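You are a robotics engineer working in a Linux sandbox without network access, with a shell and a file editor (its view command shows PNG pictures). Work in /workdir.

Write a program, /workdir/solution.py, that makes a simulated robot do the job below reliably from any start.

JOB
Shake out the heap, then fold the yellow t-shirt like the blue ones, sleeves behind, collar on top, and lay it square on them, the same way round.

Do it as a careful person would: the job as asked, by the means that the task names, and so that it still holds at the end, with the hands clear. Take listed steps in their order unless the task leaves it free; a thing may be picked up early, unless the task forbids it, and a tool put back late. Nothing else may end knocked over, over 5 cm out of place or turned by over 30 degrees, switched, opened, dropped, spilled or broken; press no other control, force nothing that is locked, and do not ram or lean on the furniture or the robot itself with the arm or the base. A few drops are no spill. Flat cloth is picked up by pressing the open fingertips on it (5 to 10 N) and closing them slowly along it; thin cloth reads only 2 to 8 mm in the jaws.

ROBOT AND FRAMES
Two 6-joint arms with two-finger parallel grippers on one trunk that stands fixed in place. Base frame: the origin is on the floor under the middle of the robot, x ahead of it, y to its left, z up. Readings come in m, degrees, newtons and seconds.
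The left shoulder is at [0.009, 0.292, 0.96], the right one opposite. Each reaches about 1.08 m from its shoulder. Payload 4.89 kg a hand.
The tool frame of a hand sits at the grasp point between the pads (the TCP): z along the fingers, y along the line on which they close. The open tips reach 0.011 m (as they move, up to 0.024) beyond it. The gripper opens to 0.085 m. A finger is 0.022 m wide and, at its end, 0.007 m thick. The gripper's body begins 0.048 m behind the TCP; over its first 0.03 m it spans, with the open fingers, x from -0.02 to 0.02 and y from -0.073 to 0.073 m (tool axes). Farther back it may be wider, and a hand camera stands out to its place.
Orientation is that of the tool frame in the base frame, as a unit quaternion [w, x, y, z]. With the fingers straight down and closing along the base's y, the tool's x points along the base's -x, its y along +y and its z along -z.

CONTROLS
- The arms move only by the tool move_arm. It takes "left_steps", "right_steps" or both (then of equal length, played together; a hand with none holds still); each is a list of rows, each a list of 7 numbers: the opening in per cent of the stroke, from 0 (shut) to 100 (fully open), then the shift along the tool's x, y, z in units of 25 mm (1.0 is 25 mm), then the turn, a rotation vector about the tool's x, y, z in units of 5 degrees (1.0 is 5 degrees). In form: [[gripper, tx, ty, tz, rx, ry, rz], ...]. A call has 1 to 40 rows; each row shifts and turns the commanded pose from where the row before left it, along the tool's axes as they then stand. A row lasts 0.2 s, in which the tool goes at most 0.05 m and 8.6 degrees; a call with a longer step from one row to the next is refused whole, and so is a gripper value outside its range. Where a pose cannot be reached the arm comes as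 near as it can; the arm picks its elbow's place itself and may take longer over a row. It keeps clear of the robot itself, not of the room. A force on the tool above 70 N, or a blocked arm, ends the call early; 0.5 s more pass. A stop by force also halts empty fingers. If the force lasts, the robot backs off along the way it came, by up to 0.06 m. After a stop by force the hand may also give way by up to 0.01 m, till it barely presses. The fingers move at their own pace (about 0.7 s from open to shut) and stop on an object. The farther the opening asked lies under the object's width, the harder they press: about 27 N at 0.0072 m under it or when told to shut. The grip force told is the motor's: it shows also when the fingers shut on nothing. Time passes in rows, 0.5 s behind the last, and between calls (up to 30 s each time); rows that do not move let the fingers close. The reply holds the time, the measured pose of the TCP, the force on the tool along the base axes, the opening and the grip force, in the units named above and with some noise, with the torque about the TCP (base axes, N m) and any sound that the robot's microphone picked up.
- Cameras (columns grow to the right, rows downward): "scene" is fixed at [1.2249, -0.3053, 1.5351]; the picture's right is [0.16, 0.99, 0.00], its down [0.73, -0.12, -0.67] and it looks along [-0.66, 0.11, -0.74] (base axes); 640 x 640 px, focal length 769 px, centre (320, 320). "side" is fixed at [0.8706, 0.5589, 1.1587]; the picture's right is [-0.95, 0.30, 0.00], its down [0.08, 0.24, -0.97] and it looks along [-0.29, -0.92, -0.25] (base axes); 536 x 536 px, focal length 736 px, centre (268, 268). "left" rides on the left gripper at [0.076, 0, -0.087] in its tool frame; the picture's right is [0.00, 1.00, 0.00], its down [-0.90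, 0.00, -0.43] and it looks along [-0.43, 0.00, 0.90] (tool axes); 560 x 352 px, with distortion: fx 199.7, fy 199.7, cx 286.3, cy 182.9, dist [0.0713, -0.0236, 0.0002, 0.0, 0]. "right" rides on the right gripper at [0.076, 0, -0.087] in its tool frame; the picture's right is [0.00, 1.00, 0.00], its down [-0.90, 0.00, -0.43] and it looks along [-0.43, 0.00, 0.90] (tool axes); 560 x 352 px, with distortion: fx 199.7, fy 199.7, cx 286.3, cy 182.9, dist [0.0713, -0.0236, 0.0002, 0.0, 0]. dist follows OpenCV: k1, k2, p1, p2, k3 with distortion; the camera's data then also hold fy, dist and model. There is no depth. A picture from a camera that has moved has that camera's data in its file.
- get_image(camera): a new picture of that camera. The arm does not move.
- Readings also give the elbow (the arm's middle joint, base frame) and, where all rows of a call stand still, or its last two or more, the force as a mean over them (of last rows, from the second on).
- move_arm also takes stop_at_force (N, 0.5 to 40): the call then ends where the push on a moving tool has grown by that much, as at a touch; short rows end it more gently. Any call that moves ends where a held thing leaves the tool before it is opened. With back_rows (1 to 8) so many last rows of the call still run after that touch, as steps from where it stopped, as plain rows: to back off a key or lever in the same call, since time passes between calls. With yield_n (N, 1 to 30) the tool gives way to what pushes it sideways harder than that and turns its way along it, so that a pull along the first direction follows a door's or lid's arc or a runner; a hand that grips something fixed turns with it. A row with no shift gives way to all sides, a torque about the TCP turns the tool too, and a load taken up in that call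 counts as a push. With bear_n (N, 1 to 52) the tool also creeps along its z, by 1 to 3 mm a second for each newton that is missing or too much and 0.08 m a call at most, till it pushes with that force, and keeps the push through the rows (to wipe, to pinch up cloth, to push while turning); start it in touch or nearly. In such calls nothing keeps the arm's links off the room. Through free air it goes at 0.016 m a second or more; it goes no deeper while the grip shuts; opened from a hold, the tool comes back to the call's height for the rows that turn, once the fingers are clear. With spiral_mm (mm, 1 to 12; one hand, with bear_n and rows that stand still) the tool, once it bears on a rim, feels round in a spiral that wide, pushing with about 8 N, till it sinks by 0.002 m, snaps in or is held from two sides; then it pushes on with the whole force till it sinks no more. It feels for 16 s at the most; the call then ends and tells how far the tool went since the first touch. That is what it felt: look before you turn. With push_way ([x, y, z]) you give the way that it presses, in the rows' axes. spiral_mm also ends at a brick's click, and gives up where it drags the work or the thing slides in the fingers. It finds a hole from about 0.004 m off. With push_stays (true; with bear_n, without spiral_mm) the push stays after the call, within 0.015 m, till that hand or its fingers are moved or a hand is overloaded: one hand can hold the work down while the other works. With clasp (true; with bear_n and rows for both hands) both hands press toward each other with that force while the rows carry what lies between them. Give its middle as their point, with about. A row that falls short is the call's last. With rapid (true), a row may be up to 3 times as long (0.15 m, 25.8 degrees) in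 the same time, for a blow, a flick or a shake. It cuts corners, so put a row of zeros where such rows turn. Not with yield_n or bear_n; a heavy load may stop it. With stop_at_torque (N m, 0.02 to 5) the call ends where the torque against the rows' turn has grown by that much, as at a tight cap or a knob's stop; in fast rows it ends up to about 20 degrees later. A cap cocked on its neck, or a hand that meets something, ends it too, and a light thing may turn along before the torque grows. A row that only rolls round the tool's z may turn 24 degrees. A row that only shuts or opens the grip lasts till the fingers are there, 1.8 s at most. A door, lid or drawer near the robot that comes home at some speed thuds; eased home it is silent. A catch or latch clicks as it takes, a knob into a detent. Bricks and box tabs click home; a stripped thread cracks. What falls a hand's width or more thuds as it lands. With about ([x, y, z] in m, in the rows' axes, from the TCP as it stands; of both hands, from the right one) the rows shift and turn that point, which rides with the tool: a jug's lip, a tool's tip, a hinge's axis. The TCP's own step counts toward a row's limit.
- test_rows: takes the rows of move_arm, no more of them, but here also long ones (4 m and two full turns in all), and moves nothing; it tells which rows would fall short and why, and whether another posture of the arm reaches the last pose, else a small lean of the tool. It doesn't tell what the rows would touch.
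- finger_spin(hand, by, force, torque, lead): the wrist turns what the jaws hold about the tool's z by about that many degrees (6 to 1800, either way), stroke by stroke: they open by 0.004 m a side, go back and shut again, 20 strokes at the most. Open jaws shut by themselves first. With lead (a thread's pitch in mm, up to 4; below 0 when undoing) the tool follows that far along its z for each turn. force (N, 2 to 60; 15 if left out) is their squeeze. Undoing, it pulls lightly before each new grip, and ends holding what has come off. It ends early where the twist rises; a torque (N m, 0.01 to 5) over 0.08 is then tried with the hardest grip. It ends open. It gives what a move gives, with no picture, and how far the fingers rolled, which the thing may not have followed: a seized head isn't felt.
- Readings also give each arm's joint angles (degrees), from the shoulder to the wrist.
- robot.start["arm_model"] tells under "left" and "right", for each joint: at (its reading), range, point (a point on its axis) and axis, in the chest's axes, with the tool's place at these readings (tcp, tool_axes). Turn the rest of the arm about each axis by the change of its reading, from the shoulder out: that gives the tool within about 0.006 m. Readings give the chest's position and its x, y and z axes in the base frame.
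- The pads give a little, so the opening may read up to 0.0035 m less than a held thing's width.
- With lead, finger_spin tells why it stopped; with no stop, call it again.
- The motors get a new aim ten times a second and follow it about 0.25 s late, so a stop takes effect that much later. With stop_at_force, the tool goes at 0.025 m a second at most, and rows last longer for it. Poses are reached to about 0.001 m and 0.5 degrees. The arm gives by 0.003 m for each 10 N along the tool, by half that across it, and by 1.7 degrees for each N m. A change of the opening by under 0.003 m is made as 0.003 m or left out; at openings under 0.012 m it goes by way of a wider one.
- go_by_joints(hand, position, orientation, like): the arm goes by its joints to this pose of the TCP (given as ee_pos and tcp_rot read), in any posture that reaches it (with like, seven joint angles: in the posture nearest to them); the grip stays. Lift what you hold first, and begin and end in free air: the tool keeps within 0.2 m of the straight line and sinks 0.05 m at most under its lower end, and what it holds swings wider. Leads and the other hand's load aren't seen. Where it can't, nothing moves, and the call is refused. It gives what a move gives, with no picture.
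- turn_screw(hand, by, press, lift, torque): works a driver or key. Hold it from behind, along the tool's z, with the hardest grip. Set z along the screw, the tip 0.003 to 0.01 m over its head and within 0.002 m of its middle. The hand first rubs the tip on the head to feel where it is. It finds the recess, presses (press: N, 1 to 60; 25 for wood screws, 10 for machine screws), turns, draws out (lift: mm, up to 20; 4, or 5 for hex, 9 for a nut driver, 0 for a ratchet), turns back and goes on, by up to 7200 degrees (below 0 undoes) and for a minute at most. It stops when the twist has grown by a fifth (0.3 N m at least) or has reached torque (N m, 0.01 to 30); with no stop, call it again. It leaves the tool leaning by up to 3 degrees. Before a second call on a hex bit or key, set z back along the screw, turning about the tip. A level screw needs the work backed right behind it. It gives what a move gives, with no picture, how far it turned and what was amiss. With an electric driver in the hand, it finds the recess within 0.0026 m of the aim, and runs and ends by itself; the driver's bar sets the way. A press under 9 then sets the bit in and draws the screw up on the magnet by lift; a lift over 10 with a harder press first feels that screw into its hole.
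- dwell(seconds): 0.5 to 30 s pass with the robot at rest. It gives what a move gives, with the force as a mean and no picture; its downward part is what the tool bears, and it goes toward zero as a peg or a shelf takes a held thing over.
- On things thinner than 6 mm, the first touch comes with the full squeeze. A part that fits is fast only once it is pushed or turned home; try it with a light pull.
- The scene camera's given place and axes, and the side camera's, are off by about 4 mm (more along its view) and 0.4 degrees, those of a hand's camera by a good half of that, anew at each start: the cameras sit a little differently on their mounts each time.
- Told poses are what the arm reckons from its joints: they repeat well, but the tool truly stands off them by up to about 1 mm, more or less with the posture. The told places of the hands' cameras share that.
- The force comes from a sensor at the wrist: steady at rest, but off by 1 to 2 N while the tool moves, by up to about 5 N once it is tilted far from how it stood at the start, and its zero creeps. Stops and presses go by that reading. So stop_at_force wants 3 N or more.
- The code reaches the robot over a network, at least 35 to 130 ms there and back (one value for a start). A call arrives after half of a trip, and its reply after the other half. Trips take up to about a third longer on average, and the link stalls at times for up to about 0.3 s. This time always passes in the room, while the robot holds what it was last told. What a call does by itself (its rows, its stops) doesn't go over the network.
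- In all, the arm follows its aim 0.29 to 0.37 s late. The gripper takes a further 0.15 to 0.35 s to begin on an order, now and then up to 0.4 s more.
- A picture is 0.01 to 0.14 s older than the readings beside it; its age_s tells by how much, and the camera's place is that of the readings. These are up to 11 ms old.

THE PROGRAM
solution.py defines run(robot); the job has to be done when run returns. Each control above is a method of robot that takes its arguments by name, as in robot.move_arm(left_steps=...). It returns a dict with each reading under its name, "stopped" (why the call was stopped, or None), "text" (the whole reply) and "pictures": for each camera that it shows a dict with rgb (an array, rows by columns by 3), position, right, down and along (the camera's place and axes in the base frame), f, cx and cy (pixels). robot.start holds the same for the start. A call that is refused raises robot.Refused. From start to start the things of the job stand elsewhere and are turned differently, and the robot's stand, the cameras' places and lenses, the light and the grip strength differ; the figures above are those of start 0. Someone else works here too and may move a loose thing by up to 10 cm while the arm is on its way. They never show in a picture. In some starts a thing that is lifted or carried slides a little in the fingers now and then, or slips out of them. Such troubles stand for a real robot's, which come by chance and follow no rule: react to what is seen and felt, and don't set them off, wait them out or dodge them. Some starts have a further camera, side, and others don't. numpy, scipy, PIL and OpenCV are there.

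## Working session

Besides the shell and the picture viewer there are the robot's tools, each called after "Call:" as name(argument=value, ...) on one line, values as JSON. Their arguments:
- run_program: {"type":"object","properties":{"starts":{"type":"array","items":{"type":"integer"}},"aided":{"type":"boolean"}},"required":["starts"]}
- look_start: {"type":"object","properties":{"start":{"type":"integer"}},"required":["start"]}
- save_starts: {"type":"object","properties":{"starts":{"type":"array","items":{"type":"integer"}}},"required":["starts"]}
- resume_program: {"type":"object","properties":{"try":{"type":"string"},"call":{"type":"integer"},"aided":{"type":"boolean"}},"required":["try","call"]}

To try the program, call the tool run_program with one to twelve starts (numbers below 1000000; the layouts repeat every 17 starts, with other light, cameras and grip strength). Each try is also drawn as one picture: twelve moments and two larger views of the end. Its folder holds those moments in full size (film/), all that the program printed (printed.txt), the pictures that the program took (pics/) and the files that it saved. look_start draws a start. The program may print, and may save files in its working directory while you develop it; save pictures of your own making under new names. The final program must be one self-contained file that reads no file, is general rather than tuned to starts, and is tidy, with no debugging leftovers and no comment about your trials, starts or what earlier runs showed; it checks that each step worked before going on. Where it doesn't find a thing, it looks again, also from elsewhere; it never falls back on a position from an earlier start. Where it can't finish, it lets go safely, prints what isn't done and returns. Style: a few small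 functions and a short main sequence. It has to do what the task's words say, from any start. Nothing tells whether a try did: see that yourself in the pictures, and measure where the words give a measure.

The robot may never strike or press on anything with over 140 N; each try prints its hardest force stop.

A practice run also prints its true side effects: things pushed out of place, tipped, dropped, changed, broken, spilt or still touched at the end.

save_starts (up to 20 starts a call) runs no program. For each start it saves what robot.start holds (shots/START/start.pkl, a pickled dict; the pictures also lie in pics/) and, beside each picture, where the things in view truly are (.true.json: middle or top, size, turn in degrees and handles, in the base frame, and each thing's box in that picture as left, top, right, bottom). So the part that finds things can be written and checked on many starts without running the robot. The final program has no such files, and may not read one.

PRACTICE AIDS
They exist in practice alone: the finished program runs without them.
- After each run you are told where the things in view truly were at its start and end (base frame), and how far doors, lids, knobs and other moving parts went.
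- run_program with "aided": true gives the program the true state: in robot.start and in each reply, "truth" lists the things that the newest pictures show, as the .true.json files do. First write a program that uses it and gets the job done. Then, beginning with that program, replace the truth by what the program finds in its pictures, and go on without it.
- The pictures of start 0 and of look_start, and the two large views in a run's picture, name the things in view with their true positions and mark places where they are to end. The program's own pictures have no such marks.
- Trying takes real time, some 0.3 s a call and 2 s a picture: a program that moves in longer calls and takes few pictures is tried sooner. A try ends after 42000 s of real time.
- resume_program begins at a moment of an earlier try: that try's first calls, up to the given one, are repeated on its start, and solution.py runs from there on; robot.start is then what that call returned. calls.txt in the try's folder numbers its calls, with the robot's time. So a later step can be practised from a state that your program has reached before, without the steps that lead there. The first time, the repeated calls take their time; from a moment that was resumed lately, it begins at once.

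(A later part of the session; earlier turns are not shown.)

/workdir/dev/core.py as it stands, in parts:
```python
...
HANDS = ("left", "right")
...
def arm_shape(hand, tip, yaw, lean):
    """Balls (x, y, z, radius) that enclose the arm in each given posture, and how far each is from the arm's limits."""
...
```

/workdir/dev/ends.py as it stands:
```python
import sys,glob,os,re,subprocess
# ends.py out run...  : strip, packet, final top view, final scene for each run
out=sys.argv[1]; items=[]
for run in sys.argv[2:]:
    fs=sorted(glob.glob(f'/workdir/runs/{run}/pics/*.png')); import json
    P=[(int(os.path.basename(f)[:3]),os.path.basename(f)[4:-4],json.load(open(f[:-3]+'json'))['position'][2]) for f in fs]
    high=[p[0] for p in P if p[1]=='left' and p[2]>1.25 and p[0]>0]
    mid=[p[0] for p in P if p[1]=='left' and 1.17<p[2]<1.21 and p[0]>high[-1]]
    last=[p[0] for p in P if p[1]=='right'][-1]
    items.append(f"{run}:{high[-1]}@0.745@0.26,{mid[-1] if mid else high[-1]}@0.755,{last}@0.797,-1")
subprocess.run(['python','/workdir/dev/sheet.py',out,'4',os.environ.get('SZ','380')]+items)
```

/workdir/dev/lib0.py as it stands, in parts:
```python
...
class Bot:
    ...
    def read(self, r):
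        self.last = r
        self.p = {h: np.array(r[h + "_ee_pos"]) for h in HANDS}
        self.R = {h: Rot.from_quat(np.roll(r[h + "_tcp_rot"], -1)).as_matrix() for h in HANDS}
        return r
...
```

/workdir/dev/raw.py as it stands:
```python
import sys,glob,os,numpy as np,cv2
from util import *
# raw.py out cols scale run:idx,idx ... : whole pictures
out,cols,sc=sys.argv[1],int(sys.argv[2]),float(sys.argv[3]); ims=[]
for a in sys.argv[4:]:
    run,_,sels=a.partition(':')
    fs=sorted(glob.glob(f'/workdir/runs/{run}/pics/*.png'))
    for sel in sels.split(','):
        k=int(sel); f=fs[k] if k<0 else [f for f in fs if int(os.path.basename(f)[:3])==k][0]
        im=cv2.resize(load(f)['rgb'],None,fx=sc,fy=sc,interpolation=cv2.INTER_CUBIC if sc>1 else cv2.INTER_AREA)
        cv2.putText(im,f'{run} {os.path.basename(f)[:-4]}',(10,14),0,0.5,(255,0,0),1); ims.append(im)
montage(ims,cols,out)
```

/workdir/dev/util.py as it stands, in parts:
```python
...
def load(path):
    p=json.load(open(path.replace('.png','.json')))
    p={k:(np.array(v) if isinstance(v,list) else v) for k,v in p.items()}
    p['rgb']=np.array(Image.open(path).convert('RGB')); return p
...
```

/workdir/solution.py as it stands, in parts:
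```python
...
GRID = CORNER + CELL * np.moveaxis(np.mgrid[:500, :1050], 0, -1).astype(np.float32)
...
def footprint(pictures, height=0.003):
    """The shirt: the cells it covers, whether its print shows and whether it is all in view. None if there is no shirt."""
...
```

View /workdir/runs/017_start34/film.png

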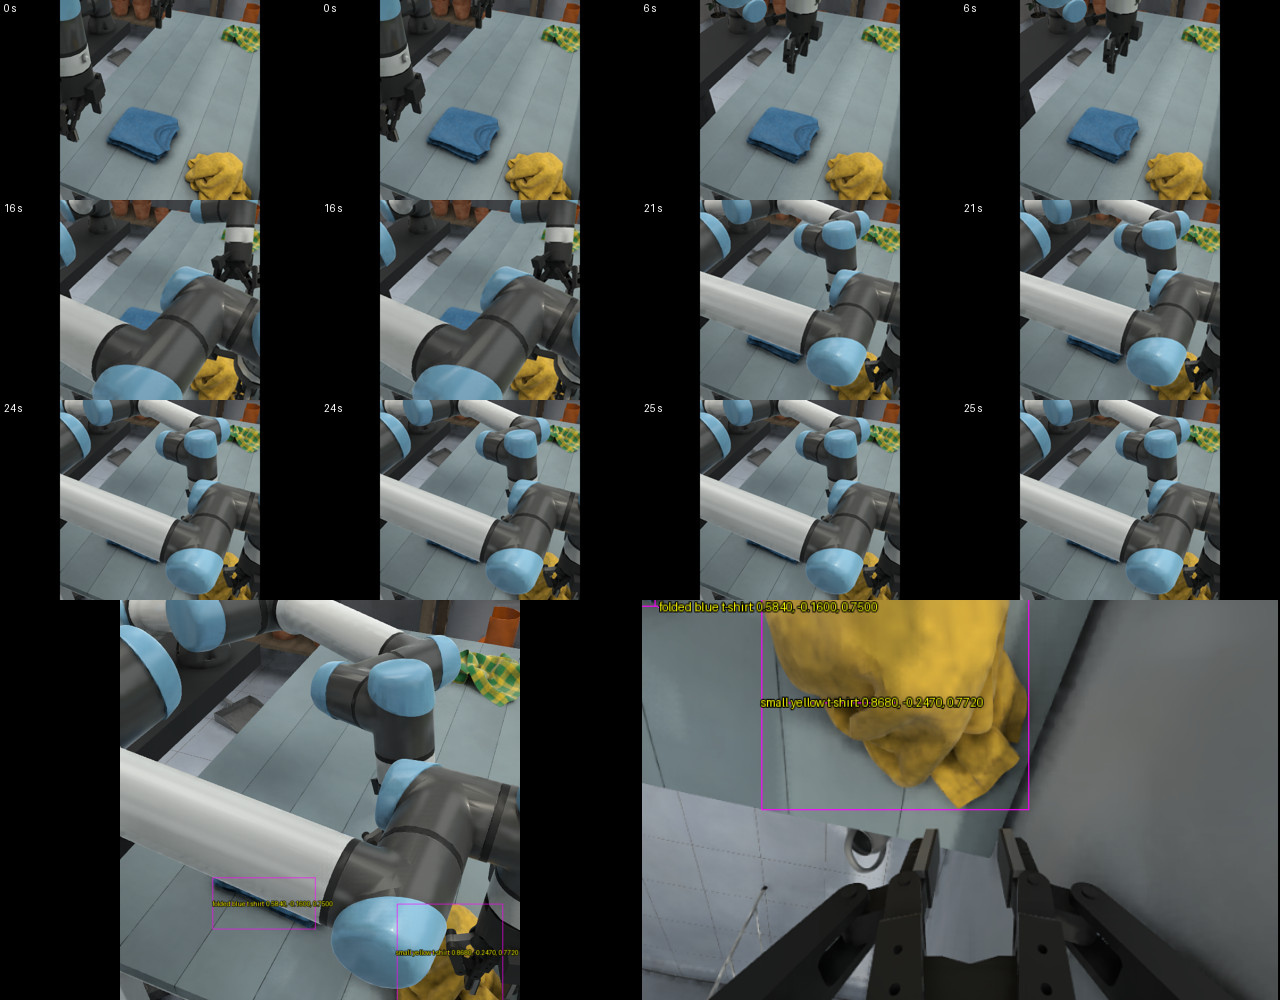

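```bash
cd /workdir; grep -h "wall" runs/01[34]*/log.txt | cut -c1-200; cat dev/util.py; ls runs/017_start34/pics; cat > dev/replay.py <<'E'
import numpy as np,glob,os
from util import *
mod={}; exec(open('/workdir/solution.py').read(),mod); mod['V']['echo']=True
globals().update({k:v for k,v in mod.items() if not k.startswith('__')})
def P(run,k,opening=0.085):
    f=[f for f in sorted(glob.glob(f'/workdir/runs/{run}/pics/*.png')) if int(os.path.basename(f)[:3])==k]
    return [dict(load(x),opening=opening) for x in f][0]
E
cd dev; python3 - <<'E'
from replay import *
pics=[P('017_start34',1),P('017_start34',2)]
for h in (0.003,0.02,0.04):
    s=footprint(pics,h); print(h,GRID[s['mask']][:,0].max(), s['middle'])
pics=[P('017_start34',5),P('017_start34',6)]
for h in (0.003,0.02,0.04):
    s=footprint(pics,h); print(h,GRID[s['mask']][:,0].max(), s['middle'])
E
```

```text
pile [ 0.579 -0.155] [1. 0.] 0.21599998664855957 0.18000000309944153 shirt [ 0.87  -0.259] wall 0.993000020980835
pile [ 0.473 -0.235] [ 0.989 -0.147] 0.21106229317188263 0.17806478929519653 shirt [ 0.818 -0.258] wall 0.9390000605583191
pile [0.513 0.243] [0.937 0.348] 0.21195575189590454 0.17861826312541962 shirt [0.714 0.089] wall 0.87
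pile [0.559 0.263] [0.93  0.367] 0.21231993627548218 0.17945675146579743 shirt [0.832 0.184] wall 0.9530000591278076
pile [ 0.464 -0.021] [0.987 0.161] 0.21455788207054138 0.18066367101669312 shirt [ 0.759 -0.009] wall 0.87
pile [0.499 0.167] [0.853 0.521] 0.21137663316726685 0.17892409455776215 shirt [0.797 0.069] wall 0.9250000619888306
pile [ 0.384 -0.182] [ 0.926 -0.378] 0.213783766746521 0.18118267846107483 shirt [ 0.692 -0.273] wall 0.87
pile [0.375 0.058] [0.914 0.405] 0.21494347941875458 0.1813868988752365 shirt [ 0.674 -0.042] wall 0.87
pile [ 0.582 -0.152] [ 1. -0.] 0.21066665244102478 0.1779641468524933 shirt [ 0.872 -0.259] wall 0.9970000290870666
pile [0.573 0.184] [0.999 0.035] 0.212198312997818 0.17875240337848664 shirt [0.816 0.09 ] wall 0.9350000524520874
pile [ 0.467 -0.021] [0.986 0.165] 0.2106373120546341 0.17773384940624237 shirt [ 0.76 -0.01] wall 0.87
pile [0.499 0.164] [0.857 0.516] 0.21052091908454895 0.17762271654605866 shirt [0.799 0.071] wall 0.927000036239624
pile [ 0.38  -0.183] [ 0.933 -0.361] 0.2103430290222168 0.17767336559295654 shirt [ 0.687 -0.27 ] wall 0.87
pile [0.375 0.06 ] [0.915 0.403] 0.2130619693994522 0.179521213889122 shirt [ 0.672 -0.042] wall 0.87
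pile [0.514 0.237] [0.937 0.348] 0.21057128500938416 0.1779350597858429 shirt [0.717 0.091] wall 0.87
pile [0.556 0.261] [0.926 0.377] 0.21617057514190674 0.18243585121631622 shirt [0.83  0.183] wall 0.9510000252723694
import numpy as np, cv2, json, pickle
from PIL import Image
def project(pic, P):
    P=np.asarray(P,float); d=P-np.asarray(pic['position'])
    x=d@np.asarray(pic['right']); y=d@np.asarray(pic['down']); z=d@np.asarray(pic['along'])
    zz=np.maximum(z,1e-3); a=x/zz; b=y/zz
    ok=z>0.02
    if 'dist' in pic:
        k1,k2,p1,p2,k3=pic['dist']; r2=a*a+b*b
        ok&=r2<3.0
        g=1+k1*r2+k2*r2**2+k3*r2**3
        a,b=a*g+2*p1*a*b+p2*(r2+2*a*a), b*g+p1*(r2+2*b*b)+2*p2*a*b
    u=pic['f']*a+pic['cx']; v=pic.get('fy',pic['f'])*b+pic['cy']
    return np.where(ok,u,-1e4),np.where(ok,v,-1e4)
def top(pic,z=0.74,x0=0.1,x1=1.15,y0=-0.6,y1=1.2,res=0.002):
    # image: up = +x, left = +y
    xs=np.arange(x1,x0,-res); ys=np.arange(y1,y0,-res)
    X,Y=np.meshgrid(xs,ys,indexing='ij')
    u,v=project(pic,np.stack([X,Y,np.full_like(X,z)],-1))
    return cv2.remap(pic['rgb'],u.astype(np.float32),v.astype(np.float32),cv2.INTER_LINEAR)
def grid(im,x0=0.1,x1=1.15,y0=-0.6,y1=1.2,res=0.002,step=0.1):
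    im=im.copy()
    for x in np.arange(np.ceil(x0/step)*step,x1,step):
        r=int(round((x1-x)/res)); 
        cv2.putText(im,f'{x:.2f}',(2,r),0,0.35,(255,0,0),1)
        for y in np.arange(np.ceil(y0/step)*step,y1,step):
            c=int(round((y1-y)/res)); cv2.drawMarker(im,(c,r),(255,0,0),cv2.MARKER_CROSS,5,1)
    for y in np.arange(np.ceil(y0/step)*step,y1,step):
        c=int(round((y1-y)/res)); cv2.putText(im,f'{y:.1f}',(c-8,10),0,0.35,(255,0,0),1)
    return im
def load(path):
    p=json.load(open(path.replace('.png','.json')))
    p={k:(np.array(v) if isinstance(v,list) else v) for k,v in p.items()}
    p['rgb']=np.array(Image.open(path).convert('RGB')); return p
def montage(ims,cols,path,scale=1):
    h=max(i.shape[0] for i in ims); w=max(i.shape[1] for i in ims)
    rows=(len(ims)+cols-1)//cols
    M=np.zeros((rows*h,cols*w,3),np.uint8)
    for k,i in enumerate(ims):
        if i.ndim==2: i=np.dstack([i]*3)
        M[k//cols*h:k//cols*h+i.shape[0],k%cols*w:k%cols*w+i.shape[1]]=i
    if scale!=1: M=cv2.resize(M,None,fx=scale,fy=scale,interpolation=cv2.INTER_AREA if scale<1 else cv2.INTER_CUBIC)
    Image.fromarray(M).save(path)
000_left.json
000_left.png
000_right.json
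000_right.png
000_scene.json
000_scene.png
000_side.json
000_side.png
002_left.json
002_left.png
003_right.json
003_right.png
006_right.json
006_right.png
008_right.json
008_right.png
011_left.json
011_left.png
012_right.json
012_right.png
015_left.json
015_left.png
016_right.json
016_right.png
019_scene.json
019_scene.pngTraceback (most recent call last):
  File "<stdin>", line 2, in <module>
  File "/workdir/dev/replay.py", line 7, in P
    return [dict(load(x),opening=opening) for x in f][0]
           ~~~~~~~~~~~~~~~~~~~~~~~~~~~~~~~~~~~~~~~~~~^^^
IndexError: list index out of range
```

```bash
cd /workdir/dev; python3 - <<'E'
from replay import *
import json
for run in ('017_start34','014_start17','013_start0','017_start49','017_start44','017_start50'):
    fs=[f for f in sorted(glob.glob(f'/workdir/runs/{run}/pics/*.png')) if int(os.path.basename(f)[:3])>0]
    L=[dict(load(f),opening=.085) for f in fs[:6]]; print(run,[os.path.basename(f) for f in fs[:6]])
    for name,pics in (('survey',L[:2]),('high',L[3:4]),('close',L[4:6] if '017' in run else L[3:5])):
        out=[]
        for h in (0.003,0.02,0.04):
            s=footprint(pics,h); out.append(round(float(GRID[s['mask']][:,0].max()),3) if s else None)
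        print('  ',name,out)
E
python3 raw.py /tmp/a.png 2 1 017_start34:2,3,11,12
```

```text
017_start34 ['002_left.png', '003_right.png', '006_right.png', '008_right.png', '011_left.png', '012_right.png']
   survey [0.996, 0.984, 0.968]
   high [0.98, 0.976, 0.97]
   close [0.976, 0.974, 0.964]
014_start17 ['002_left.png', '003_right.png', '006_right.png', '008_right.png', '011_left.png', '012_right.png']
   survey [0.994, 0.982, 0.966]
   high [0.978, 0.972, 0.968]
   close [0.976, 0.972, 0.968]
013_start0 ['002_left.png', '003_right.png', '006_right.png', '008_right.png', '011_left.png', '012_right.png']
   survey [0.99, 0.978, 0.962]
   high [0.978, 0.974, 0.968]
   close [0.976, 0.974, 0.966]
017_start49 ['002_left.png', '003_right.png', '006_right.png', '008_right.png', '011_left.png', '012_right.png']
   survey [0.98, 0.968, 0.952]
   high [0.944, 0.94, 0.936]
   close [0.946, 0.94, 0.932]
017_start44 ['002_left.png', '003_right.png', '006_right.png', '008_right.png', '011_left.png', '012_right.png']
   survey [0.932, 0.92, 0.908]
   high [0.91, 0.906, 0.902]
   close [0.916, 0.91, 0.898]
017_start50 ['002_left.png', '003_right.png', '006_right.png', '009_left.png', '011_left.png', '012_right.png']
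   survey [0.94, 0.932, 0.922]
   high [0.938, 0.932, 0.928]
   close [0.936, 0.932, 0.922]
```

View /tmp/a.png

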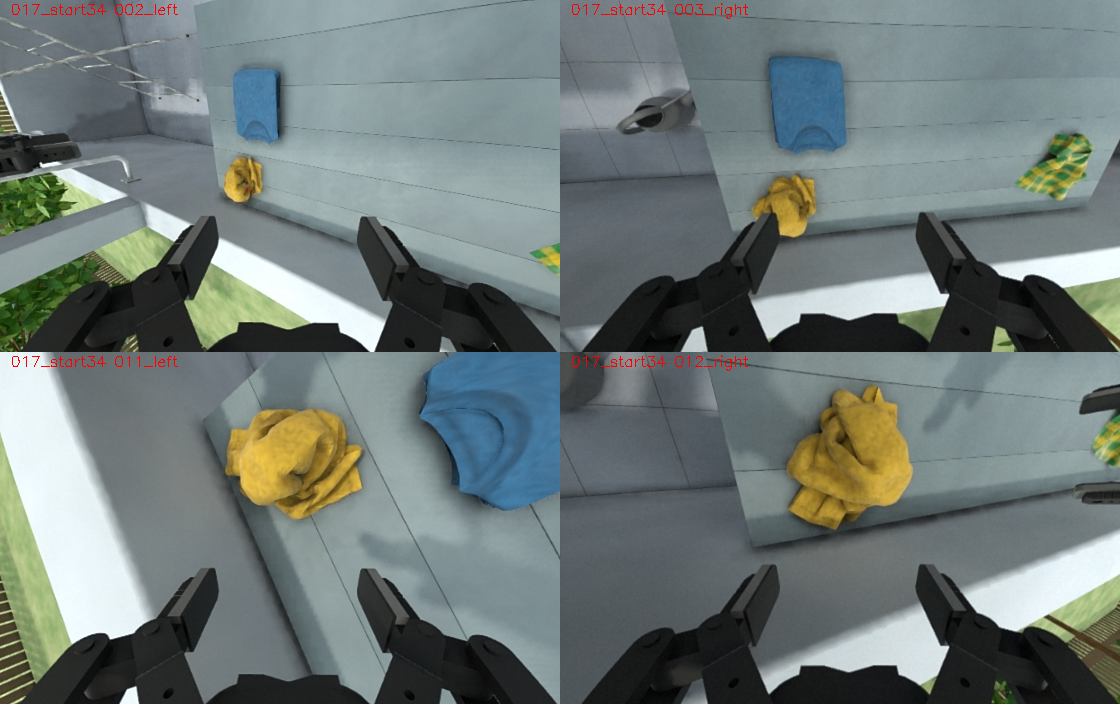

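```bash
cd /workdir/dev; tail -3 ../runs/017_start50/calls.txt | cut -c1-300; grep -n "^ *3[0-3]\b" ../runs/017_start50/calls.txt | cut -c1-700;  python3 - <<'E'
from replay import *
names=['sh']*2+['up']*7+['fore']*6+['w1']*3+['w2']*3+['hand']*7
def gaps(L,R):
    b={h:arm_shape(h,np.array([p[0]]),np.array([p[1]],float),np.array([p[2]],float))[0][0] for h,p in zip(HANDS,(L,R))}
    a,c=b['left'][:,None],b['right'][None]
    g=np.linalg.norm(a[...,:3]-c[...,:3],axis=-1)-a[...,3]-c[...,3]
    out={}
    for i in range(28):
        for j in range(28):
            k=(names[i],names[j]); 
            if k not in out or g[i,j]<out[k][0]: out[k]=(round(g[i,j],4),i,j)
    return [(k,*map(float,v)) for k,v in sorted(out.items(),key=lambda kv:kv[1])[:3]]
print('46 wanted',gaps(((0.27,0.693,1.209),-93,(0,0)),((0.27,0.413,1.209),-103,(-12,24))))
print('46 got',gaps(((0.289,0.693,1.189),-93,(0,0)),((0.268,0.413,1.206),-103,(-12,24))))
print('50 ok',gaps(((0.269,0.696,1.208),-88,(0,12)),((0.269,0.425,1.208),-88,(-6,24))))
print('50 got',gaps(((0.269,0.696,1.199),-89,(-1,11)),((0.269,0.425,1.201),-88,(-8,24))))
print('33 ok',gaps(((0.27,0.704,1.207),-91,(0,0)),((0.271,0.429,1.207),-111,(-30,30))))
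E
```

```text
34 72.7 s move_arm
35 76.9 s move_arm
36 77.0 s get_image
30:30 62.4 s move_arm
31:31 64.4 s move_arm
32:32 65.4 s move_arm
33:33 69.2 s move_arm
46 wanted [(('up', 'w2'), 0.014, 8.0, 18.0), (('up', 'w1'), 0.028, 8.0, 17.0), (('up', 'hand'), 0.0641, 6.0, 25.0)]
46 got [(('up', 'w2'), 0.0181, 8.0, 18.0), (('up', 'w1'), 0.0318, 8.0, 17.0), (('up', 'hand'), 0.0659, 6.0, 25.0)]
50 ok [(('up', 'w2'), 0.014, 8.0, 18.0), (('up', 'w1'), 0.0423, 8.0, 17.0), (('w2', 'hand'), 0.043, 18.0, 27.0)]
50 got [(('up', 'w2'), 0.0168, 8.0, 18.0), (('up', 'w1'), 0.0442, 8.0, 17.0), (('w2', 'hand'), 0.0478, 18.0, 27.0)]
33 ok [(('up', 'w2'), 0.0619, 8.0, 18.0), (('up', 'w1'), 0.0776, 8.0, 17.0), (('up', 'hand'), 0.0826, 6.0, 25.0)]
```

```bash
cd /workdir/dev; SZ=380 python3 ends.py /tmp/a.png 017_start43 017_start35 017_start47 017_start36; for r in 43 35 47 36; do echo == $r; grep -v "^\[" ../runs/017_start$r/log.txt | grep -v "   pic\|truth\|changed\|corners\|^layout\|^pile \[\|^area" | sed 's/np.float64//g; s/array//g' | sed -E 's/([0-9]\.[0-9]{3})[0-9]+/\1/g' | cut -c1-200; done
```

```text
== 43
flat True [-1.  0.] 0.280 0.758
hem end 0.755 0
flat False [-1.    -0.017] 0.432 1.0
fold in -1 0.3 hem [0.781 0.427] [-1. -0.] beyond 0.116
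fold in -1 0.018 hem [0.791 0.426] [-1.     0.015] beyond 0.065
fold in -1 0.38 hem [0.786 0.432] [-1.    -0.022] beyond 0.007
fold in -1 0.3 hem [0.786 0.432] [-1.    -0.023] beyond 0.006
fold in -1 0.018 hem [0.786 0.432] [-1.    -0.023] beyond -0.006
fold in 1 0.3 hem [0.785 0.432] [-1.    -0.022] beyond 0.122
fold in 1 0.018 hem [0.793 0.437] [-0.998 -0.067] beyond 0.057
fold in 1 0.38 hem [0.791 0.435] [-0.998 -0.06 ] beyond 0.011
fold in 1 0.3 hem [0.792 0.435] [-0.998 -0.06 ] beyond 0.011
fold in 1 0.018 hem [0.792 0.435] [-0.998 -0.061] beyond 0.006
band {'middle': ([0.582, 0.429]), 'along': ([0.999, 0.053]), 'length': (0.432), 'width': (0.195), 'widths': ([0.194, 0.192, 0.194, 0.196, 0.198, 0.2  , 0.2  , 0.196, 0.192])}
top limit 0.755 excess 0.053 pull 0.053
hem seen from [0.575 0.429] ends [0.174 0.18 ]
   sides 0.080 -0.105
hem seen from [0.653 0.421] ends [0.095 0.097]
   sides 0.094 -0.093
packet {'middle': ([0.69 , 0.414]), 'along': ([0.981, 0.193]), 'length': (0.200), 'width': (0.200), 'widths': ([0.208, 0.212, 0.212, 0.208, 0.208, 0.206, 0.204, 0.202, 0.194])} True
   infeasible 0.005 {'left': ([0.614, 0.463, 0.746]), 'right': ([0.638, 0.347, 0.747])}
   infeasible 0.000 {'left': ([0.604, 0.463, 0.746]), 'right': ([0.629, 0.346, 0.747])}
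   infeasible 0.003 {'left': ([0.609, 0.463, 0.746]), 'right': ([0.634, 0.347, 0.747])}
   infeasible 0.005 {'left': ([0.614, 0.463, 0.746]), 'right': ([0.638, 0.347, 0.747])}
pile now (([0.009, 0.   ]), (-0.535), 0.210, 0.195)
== 35
flat True [-1.  0.] 0.283 0.771
hem end 0.755 0
flat False [-1.  0.] 0.438 1.0
fold in -1 0.3 hem [0.793 0.488] [-1.    -0.008] beyond 0.128
   infeasible 0.000 {'left': ([0.486, 0.324, 0.743]), 'right': ([ 0.45, -0.35,  1.1 ])}
   infeasible 0.000 {'left': ([0.486, 0.324, 0.743]), 'right': ([ 0.45, -0.35,  1.1 ])}
   infeasible 0.000 {'left': ([0.486, 0.324, 0.743]), 'right': ([ 0.45, -0.35,  1.1 ])}
   infeasible 0.000 {'left': ([0.486, 0.324, 0.743]), 'right': ([ 0.45, -0.35,  1.1 ])}
   infeasible 0.000 {'left': ([0.486, 0.324, 0.743]), 'right': ([ 0.45, -0.35,  1.1 ])}
fold in -1 0.018 hem [0.793 0.488] [-1.    -0.013] beyond 0.036
fold in -1 0.38 hem [0.784 0.489] [-1.    -0.014] beyond -0.003
fold in -1 0.3 hem [0.784 0.489] [-1.    -0.014] beyond 0.001
fold in -1 0.018 hem [0.784 0.489] [-1.    -0.014] beyond 0.009
fold in 1 0.3 hem [0.784 0.489] [-1.    -0.014] beyond 0.112
fold in 1 0.018 hem [0.804 0.47 ] [-1.     0.025] beyond 0.071
fold in 1 0.38 hem [0.804 0.438] [-0.988  0.154] beyond -0.005
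fold in 1 0.3 hem [0.805 0.438] [-0.988  0.154] beyond 0.000
fold in 1 0.018 hem [0.805 0.438] [-0.988  0.155] beyond 0.007
band {'middle': ([0.591, 0.473]), 'along': ([ 0.992, -0.123]), 'length': (0.431), 'width': (0.197), 'widths': ([0.18 , 0.182, 0.186, 0.194, 0.198, 0.204, 0.206, 0.202, 0.196])}
top limit 0.725 excess 0.089 pull 0.070
hem seen from [0.547 0.478] ends [0.179 0.201]
   sides 0.098 -0.099
hem seen from [0.636 0.467] ends [0.089 0.098]
   sides 0.098 -0.104
packet {'middle': ([0.672, 0.457]), 'along': ([ 0.998, -0.07 ]), 'length': (0.219), 'width': (0.205), 'widths': ([0.21 , 0.208, 0.208, 0.208, 0.208, 0.206, 0.204, 0.2  , 0.198])} True
   infeasible 0.003 {'left': ([0.601, 0.526, 0.746]), 'right': ([0.591, 0.407, 0.748])}
   infeasible 0.000 {'left': ([0.597, 0.526, 0.746]), 'right': ([0.587, 0.406, 0.748])}
   infeasible 0.003 {'left': ([0.601, 0.526, 0.746]), 'right': ([0.591, 0.407, 0.748])}
pile now None
== 47
flat True [-1.  0.] 0.283 0.771
hem end 0.755 0
flat False [-1.     0.017] 0.439 1.0
fold in -1 0.3 hem [0.785 0.322] [-1.     0.021] beyond 0.148
fold in -1 0.018 hem [0.782 0.322] [-1.     0.016] beyond 0.060
fold in -1 0.38 hem [0.788 0.329] [-1.   -0.01] beyond -0.004
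fold in -1 0.3 hem [0.789 0.327] [-1. -0.] beyond -0.000
fold in -1 0.018 hem [0.789 0.327] [-1. -0.] beyond 0.005
fold in 1 0.3 hem [0.789 0.327] [-1. -0.] beyond 0.142
fold in 1 0.018 hem [0.802 0.319] [-1.     0.025] beyond 0.064
fold in 1 0.38 hem [0.8   0.319] [-1.     0.029] beyond 0.014
fold in 1 0.3 hem [0.8   0.319] [-0.999  0.033] beyond 0.015
fold in 1 0.018 hem [0.801 0.317] [-0.999  0.039] beyond 0.008
band {'middle': ([0.581, 0.33 ]), 'along': ([ 1.   , -0.021]), 'length': (0.434), 'width': (0.188), 'widths': ([0.18 , 0.18 , 0.18 , 0.186, 0.188, 0.19 , 0.192, 0.192, 0.188])}
top limit 0.765 excess 0.043 pull 0.043
hem seen from [0.585 0.33 ] ends [0.168 0.163]
   sides 0.077 -0.104
hem seen from [0.65  0.314] ends [0.101 0.096]
   sides 0.091 -0.090
packet {'middle': ([0.691, 0.319]), 'along': ([ 0.999, -0.038]), 'length': (0.219), 'width': (0.197), 'widths': ([0.2  , 0.2  , 0.198, 0.2  , 0.198, 0.196, 0.194, 0.19 , 0.186])} True
pile now (([ 0.006, -0.003]), (0.0), 0.208, 0.194)
== 36
flat True [-1.  0.] 0.281 0.765
hem end 0.755 0
flat False [-1.    -0.017] 0.438 1.0
fold in -1 0.3 hem [0.774 0.425] [-1.    -0.016] beyond 0.148
fold in -1 0.018 hem [0.786 0.425] [-1.    -0.013] beyond 0.061
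fold in -1 0.38 hem [0.778 0.429] [-0.999 -0.033] beyond -0.001
fold in -1 0.3 hem [0.779 0.431] [-0.999 -0.039] beyond 0.002
fold in -1 0.018 hem [0.778 0.43 ] [-0.999 -0.034] beyond 0.007
fold in 1 0.3 hem [0.779 0.431] [-0.999 -0.039] beyond 0.124
fold in 1 0.018 hem [0.787 0.417] [-1.    -0.003] beyond 0.068
fold in 1 0.38 hem [0.79  0.407] [-0.999  0.035] beyond 0.006
fold in 1 0.3 hem [0.79  0.407] [-0.999  0.035] beyond 0.007
fold in 1 0.018 hem [0.79  0.407] [-0.999  0.035] beyond 0.014
band {'middle': ([0.574, 0.416]), 'along': ([ 0.997, -0.071]), 'length': (0.434), 'width': (0.187), 'widths': ([0.188, 0.188, 0.188, 0.188, 0.19 , 0.19 , 0.192, 0.19 , 0.184])}
top limit 0.765 excess 0.036 pull 0.036
hem seen from [0.586 0.415] ends [0.176 0.18 ]
   sides 0.100 -0.090
hem seen from [0.664 0.414] ends [0.089 0.094]
   sides 0.095 -0.096
packet {'middle': ([0.692, 0.407]), 'along': ([ 0.999, -0.046]), 'length': (0.218), 'width': (0.197), 'widths': ([0.196, 0.198, 0.198, 0.2  , 0.2  , 0.198, 0.198, 0.196, 0.194])} True
pile now (([ 0.008, -0.005]), (1.337), 0.207, 0.191)
```

View /tmp/a.png

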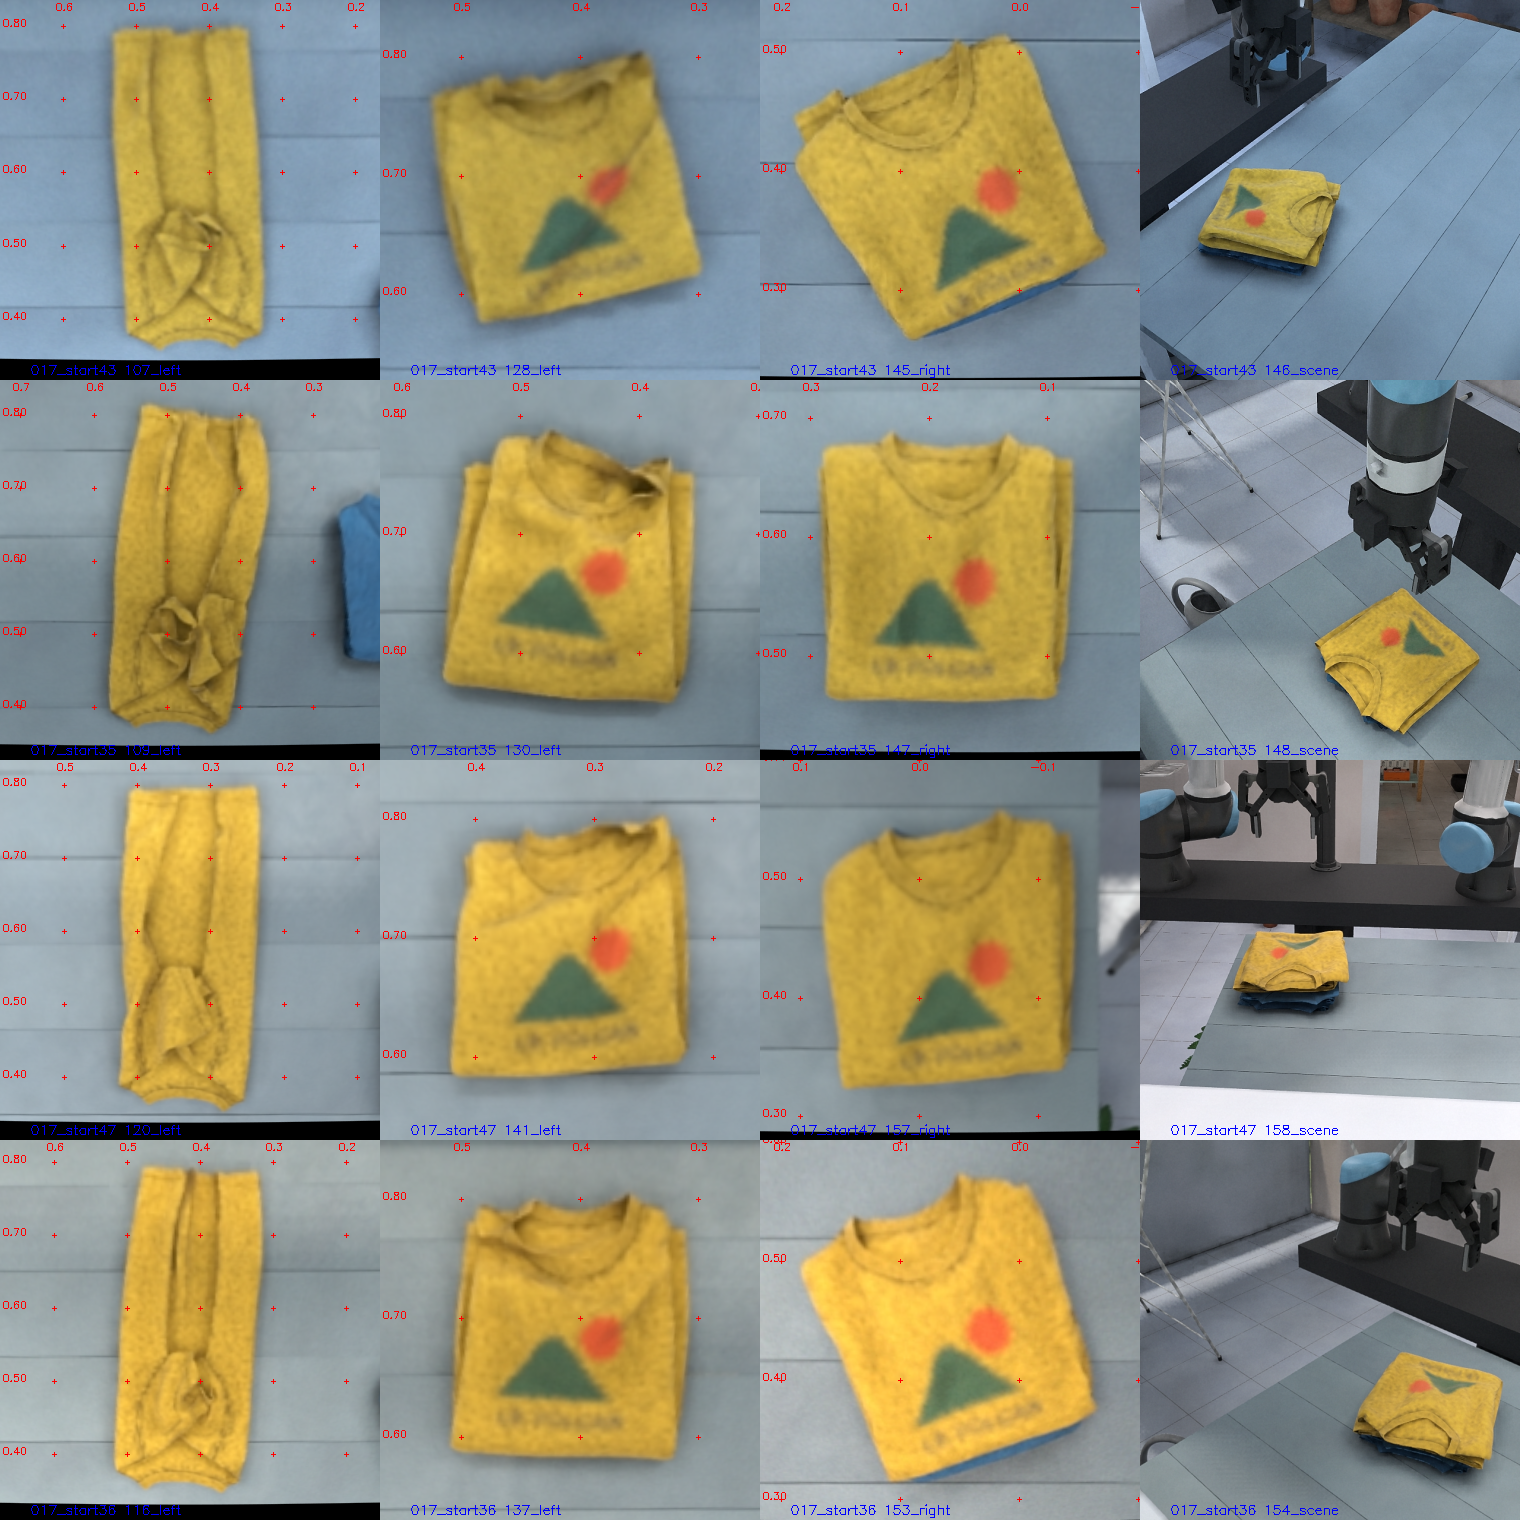

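```bash
cd /workdir/dev; SZ=300 python3 ends.py /tmp/a.png 017_start41 017_start38 017_start39 017_start44 017_start49; cat > flaps2.py <<'E'
import sys,glob,os,json,subprocess,re
# flaps2.py out run... : the high views that follow a move of the cloth, from the flat shirt on
out=sys.argv[1]; items=[]; n=int(os.environ.get('N','5'))
for run in sys.argv[2:]:
    fs=sorted(glob.glob(f'/workdir/runs/{run}/pics/*.png'))
    P=[(int(os.path.basename(f)[:3]),os.path.basename(f)[4:-4],json.load(open(f[:-3]+'json'))['position'][2]) for f in fs]
    high=[p[0] for p in P if p[1]=='left' and p[2]>1.25 and p[0]>0]
    keep=[k for i,k in enumerate(high) if i and k-high[i-1]>4][int(os.environ.get('SKIP','2')):]
    if P[5][1]=='right' and keep and not any(p[1]=='left' and p[2]>1.25 and 4<p[0]<11 for p in P): keep=[k for i,k in enumerate(high) if i and k-high[i-1]>4][1:]
    keep=(keep+keep[-1:]*n)[:n]
    items.append(f"{run}:"+",".join(f"{k}@0.745@0.27" for k in keep))
subprocess.run(['python','/workdir/dev/sheet.py',out,str(n),os.environ.get('SZ','300')]+items)
E
python3 flaps2.py /tmp/b.png 017_start35 017_start43 017_start47 017_start38
```

```text
(no output)
```

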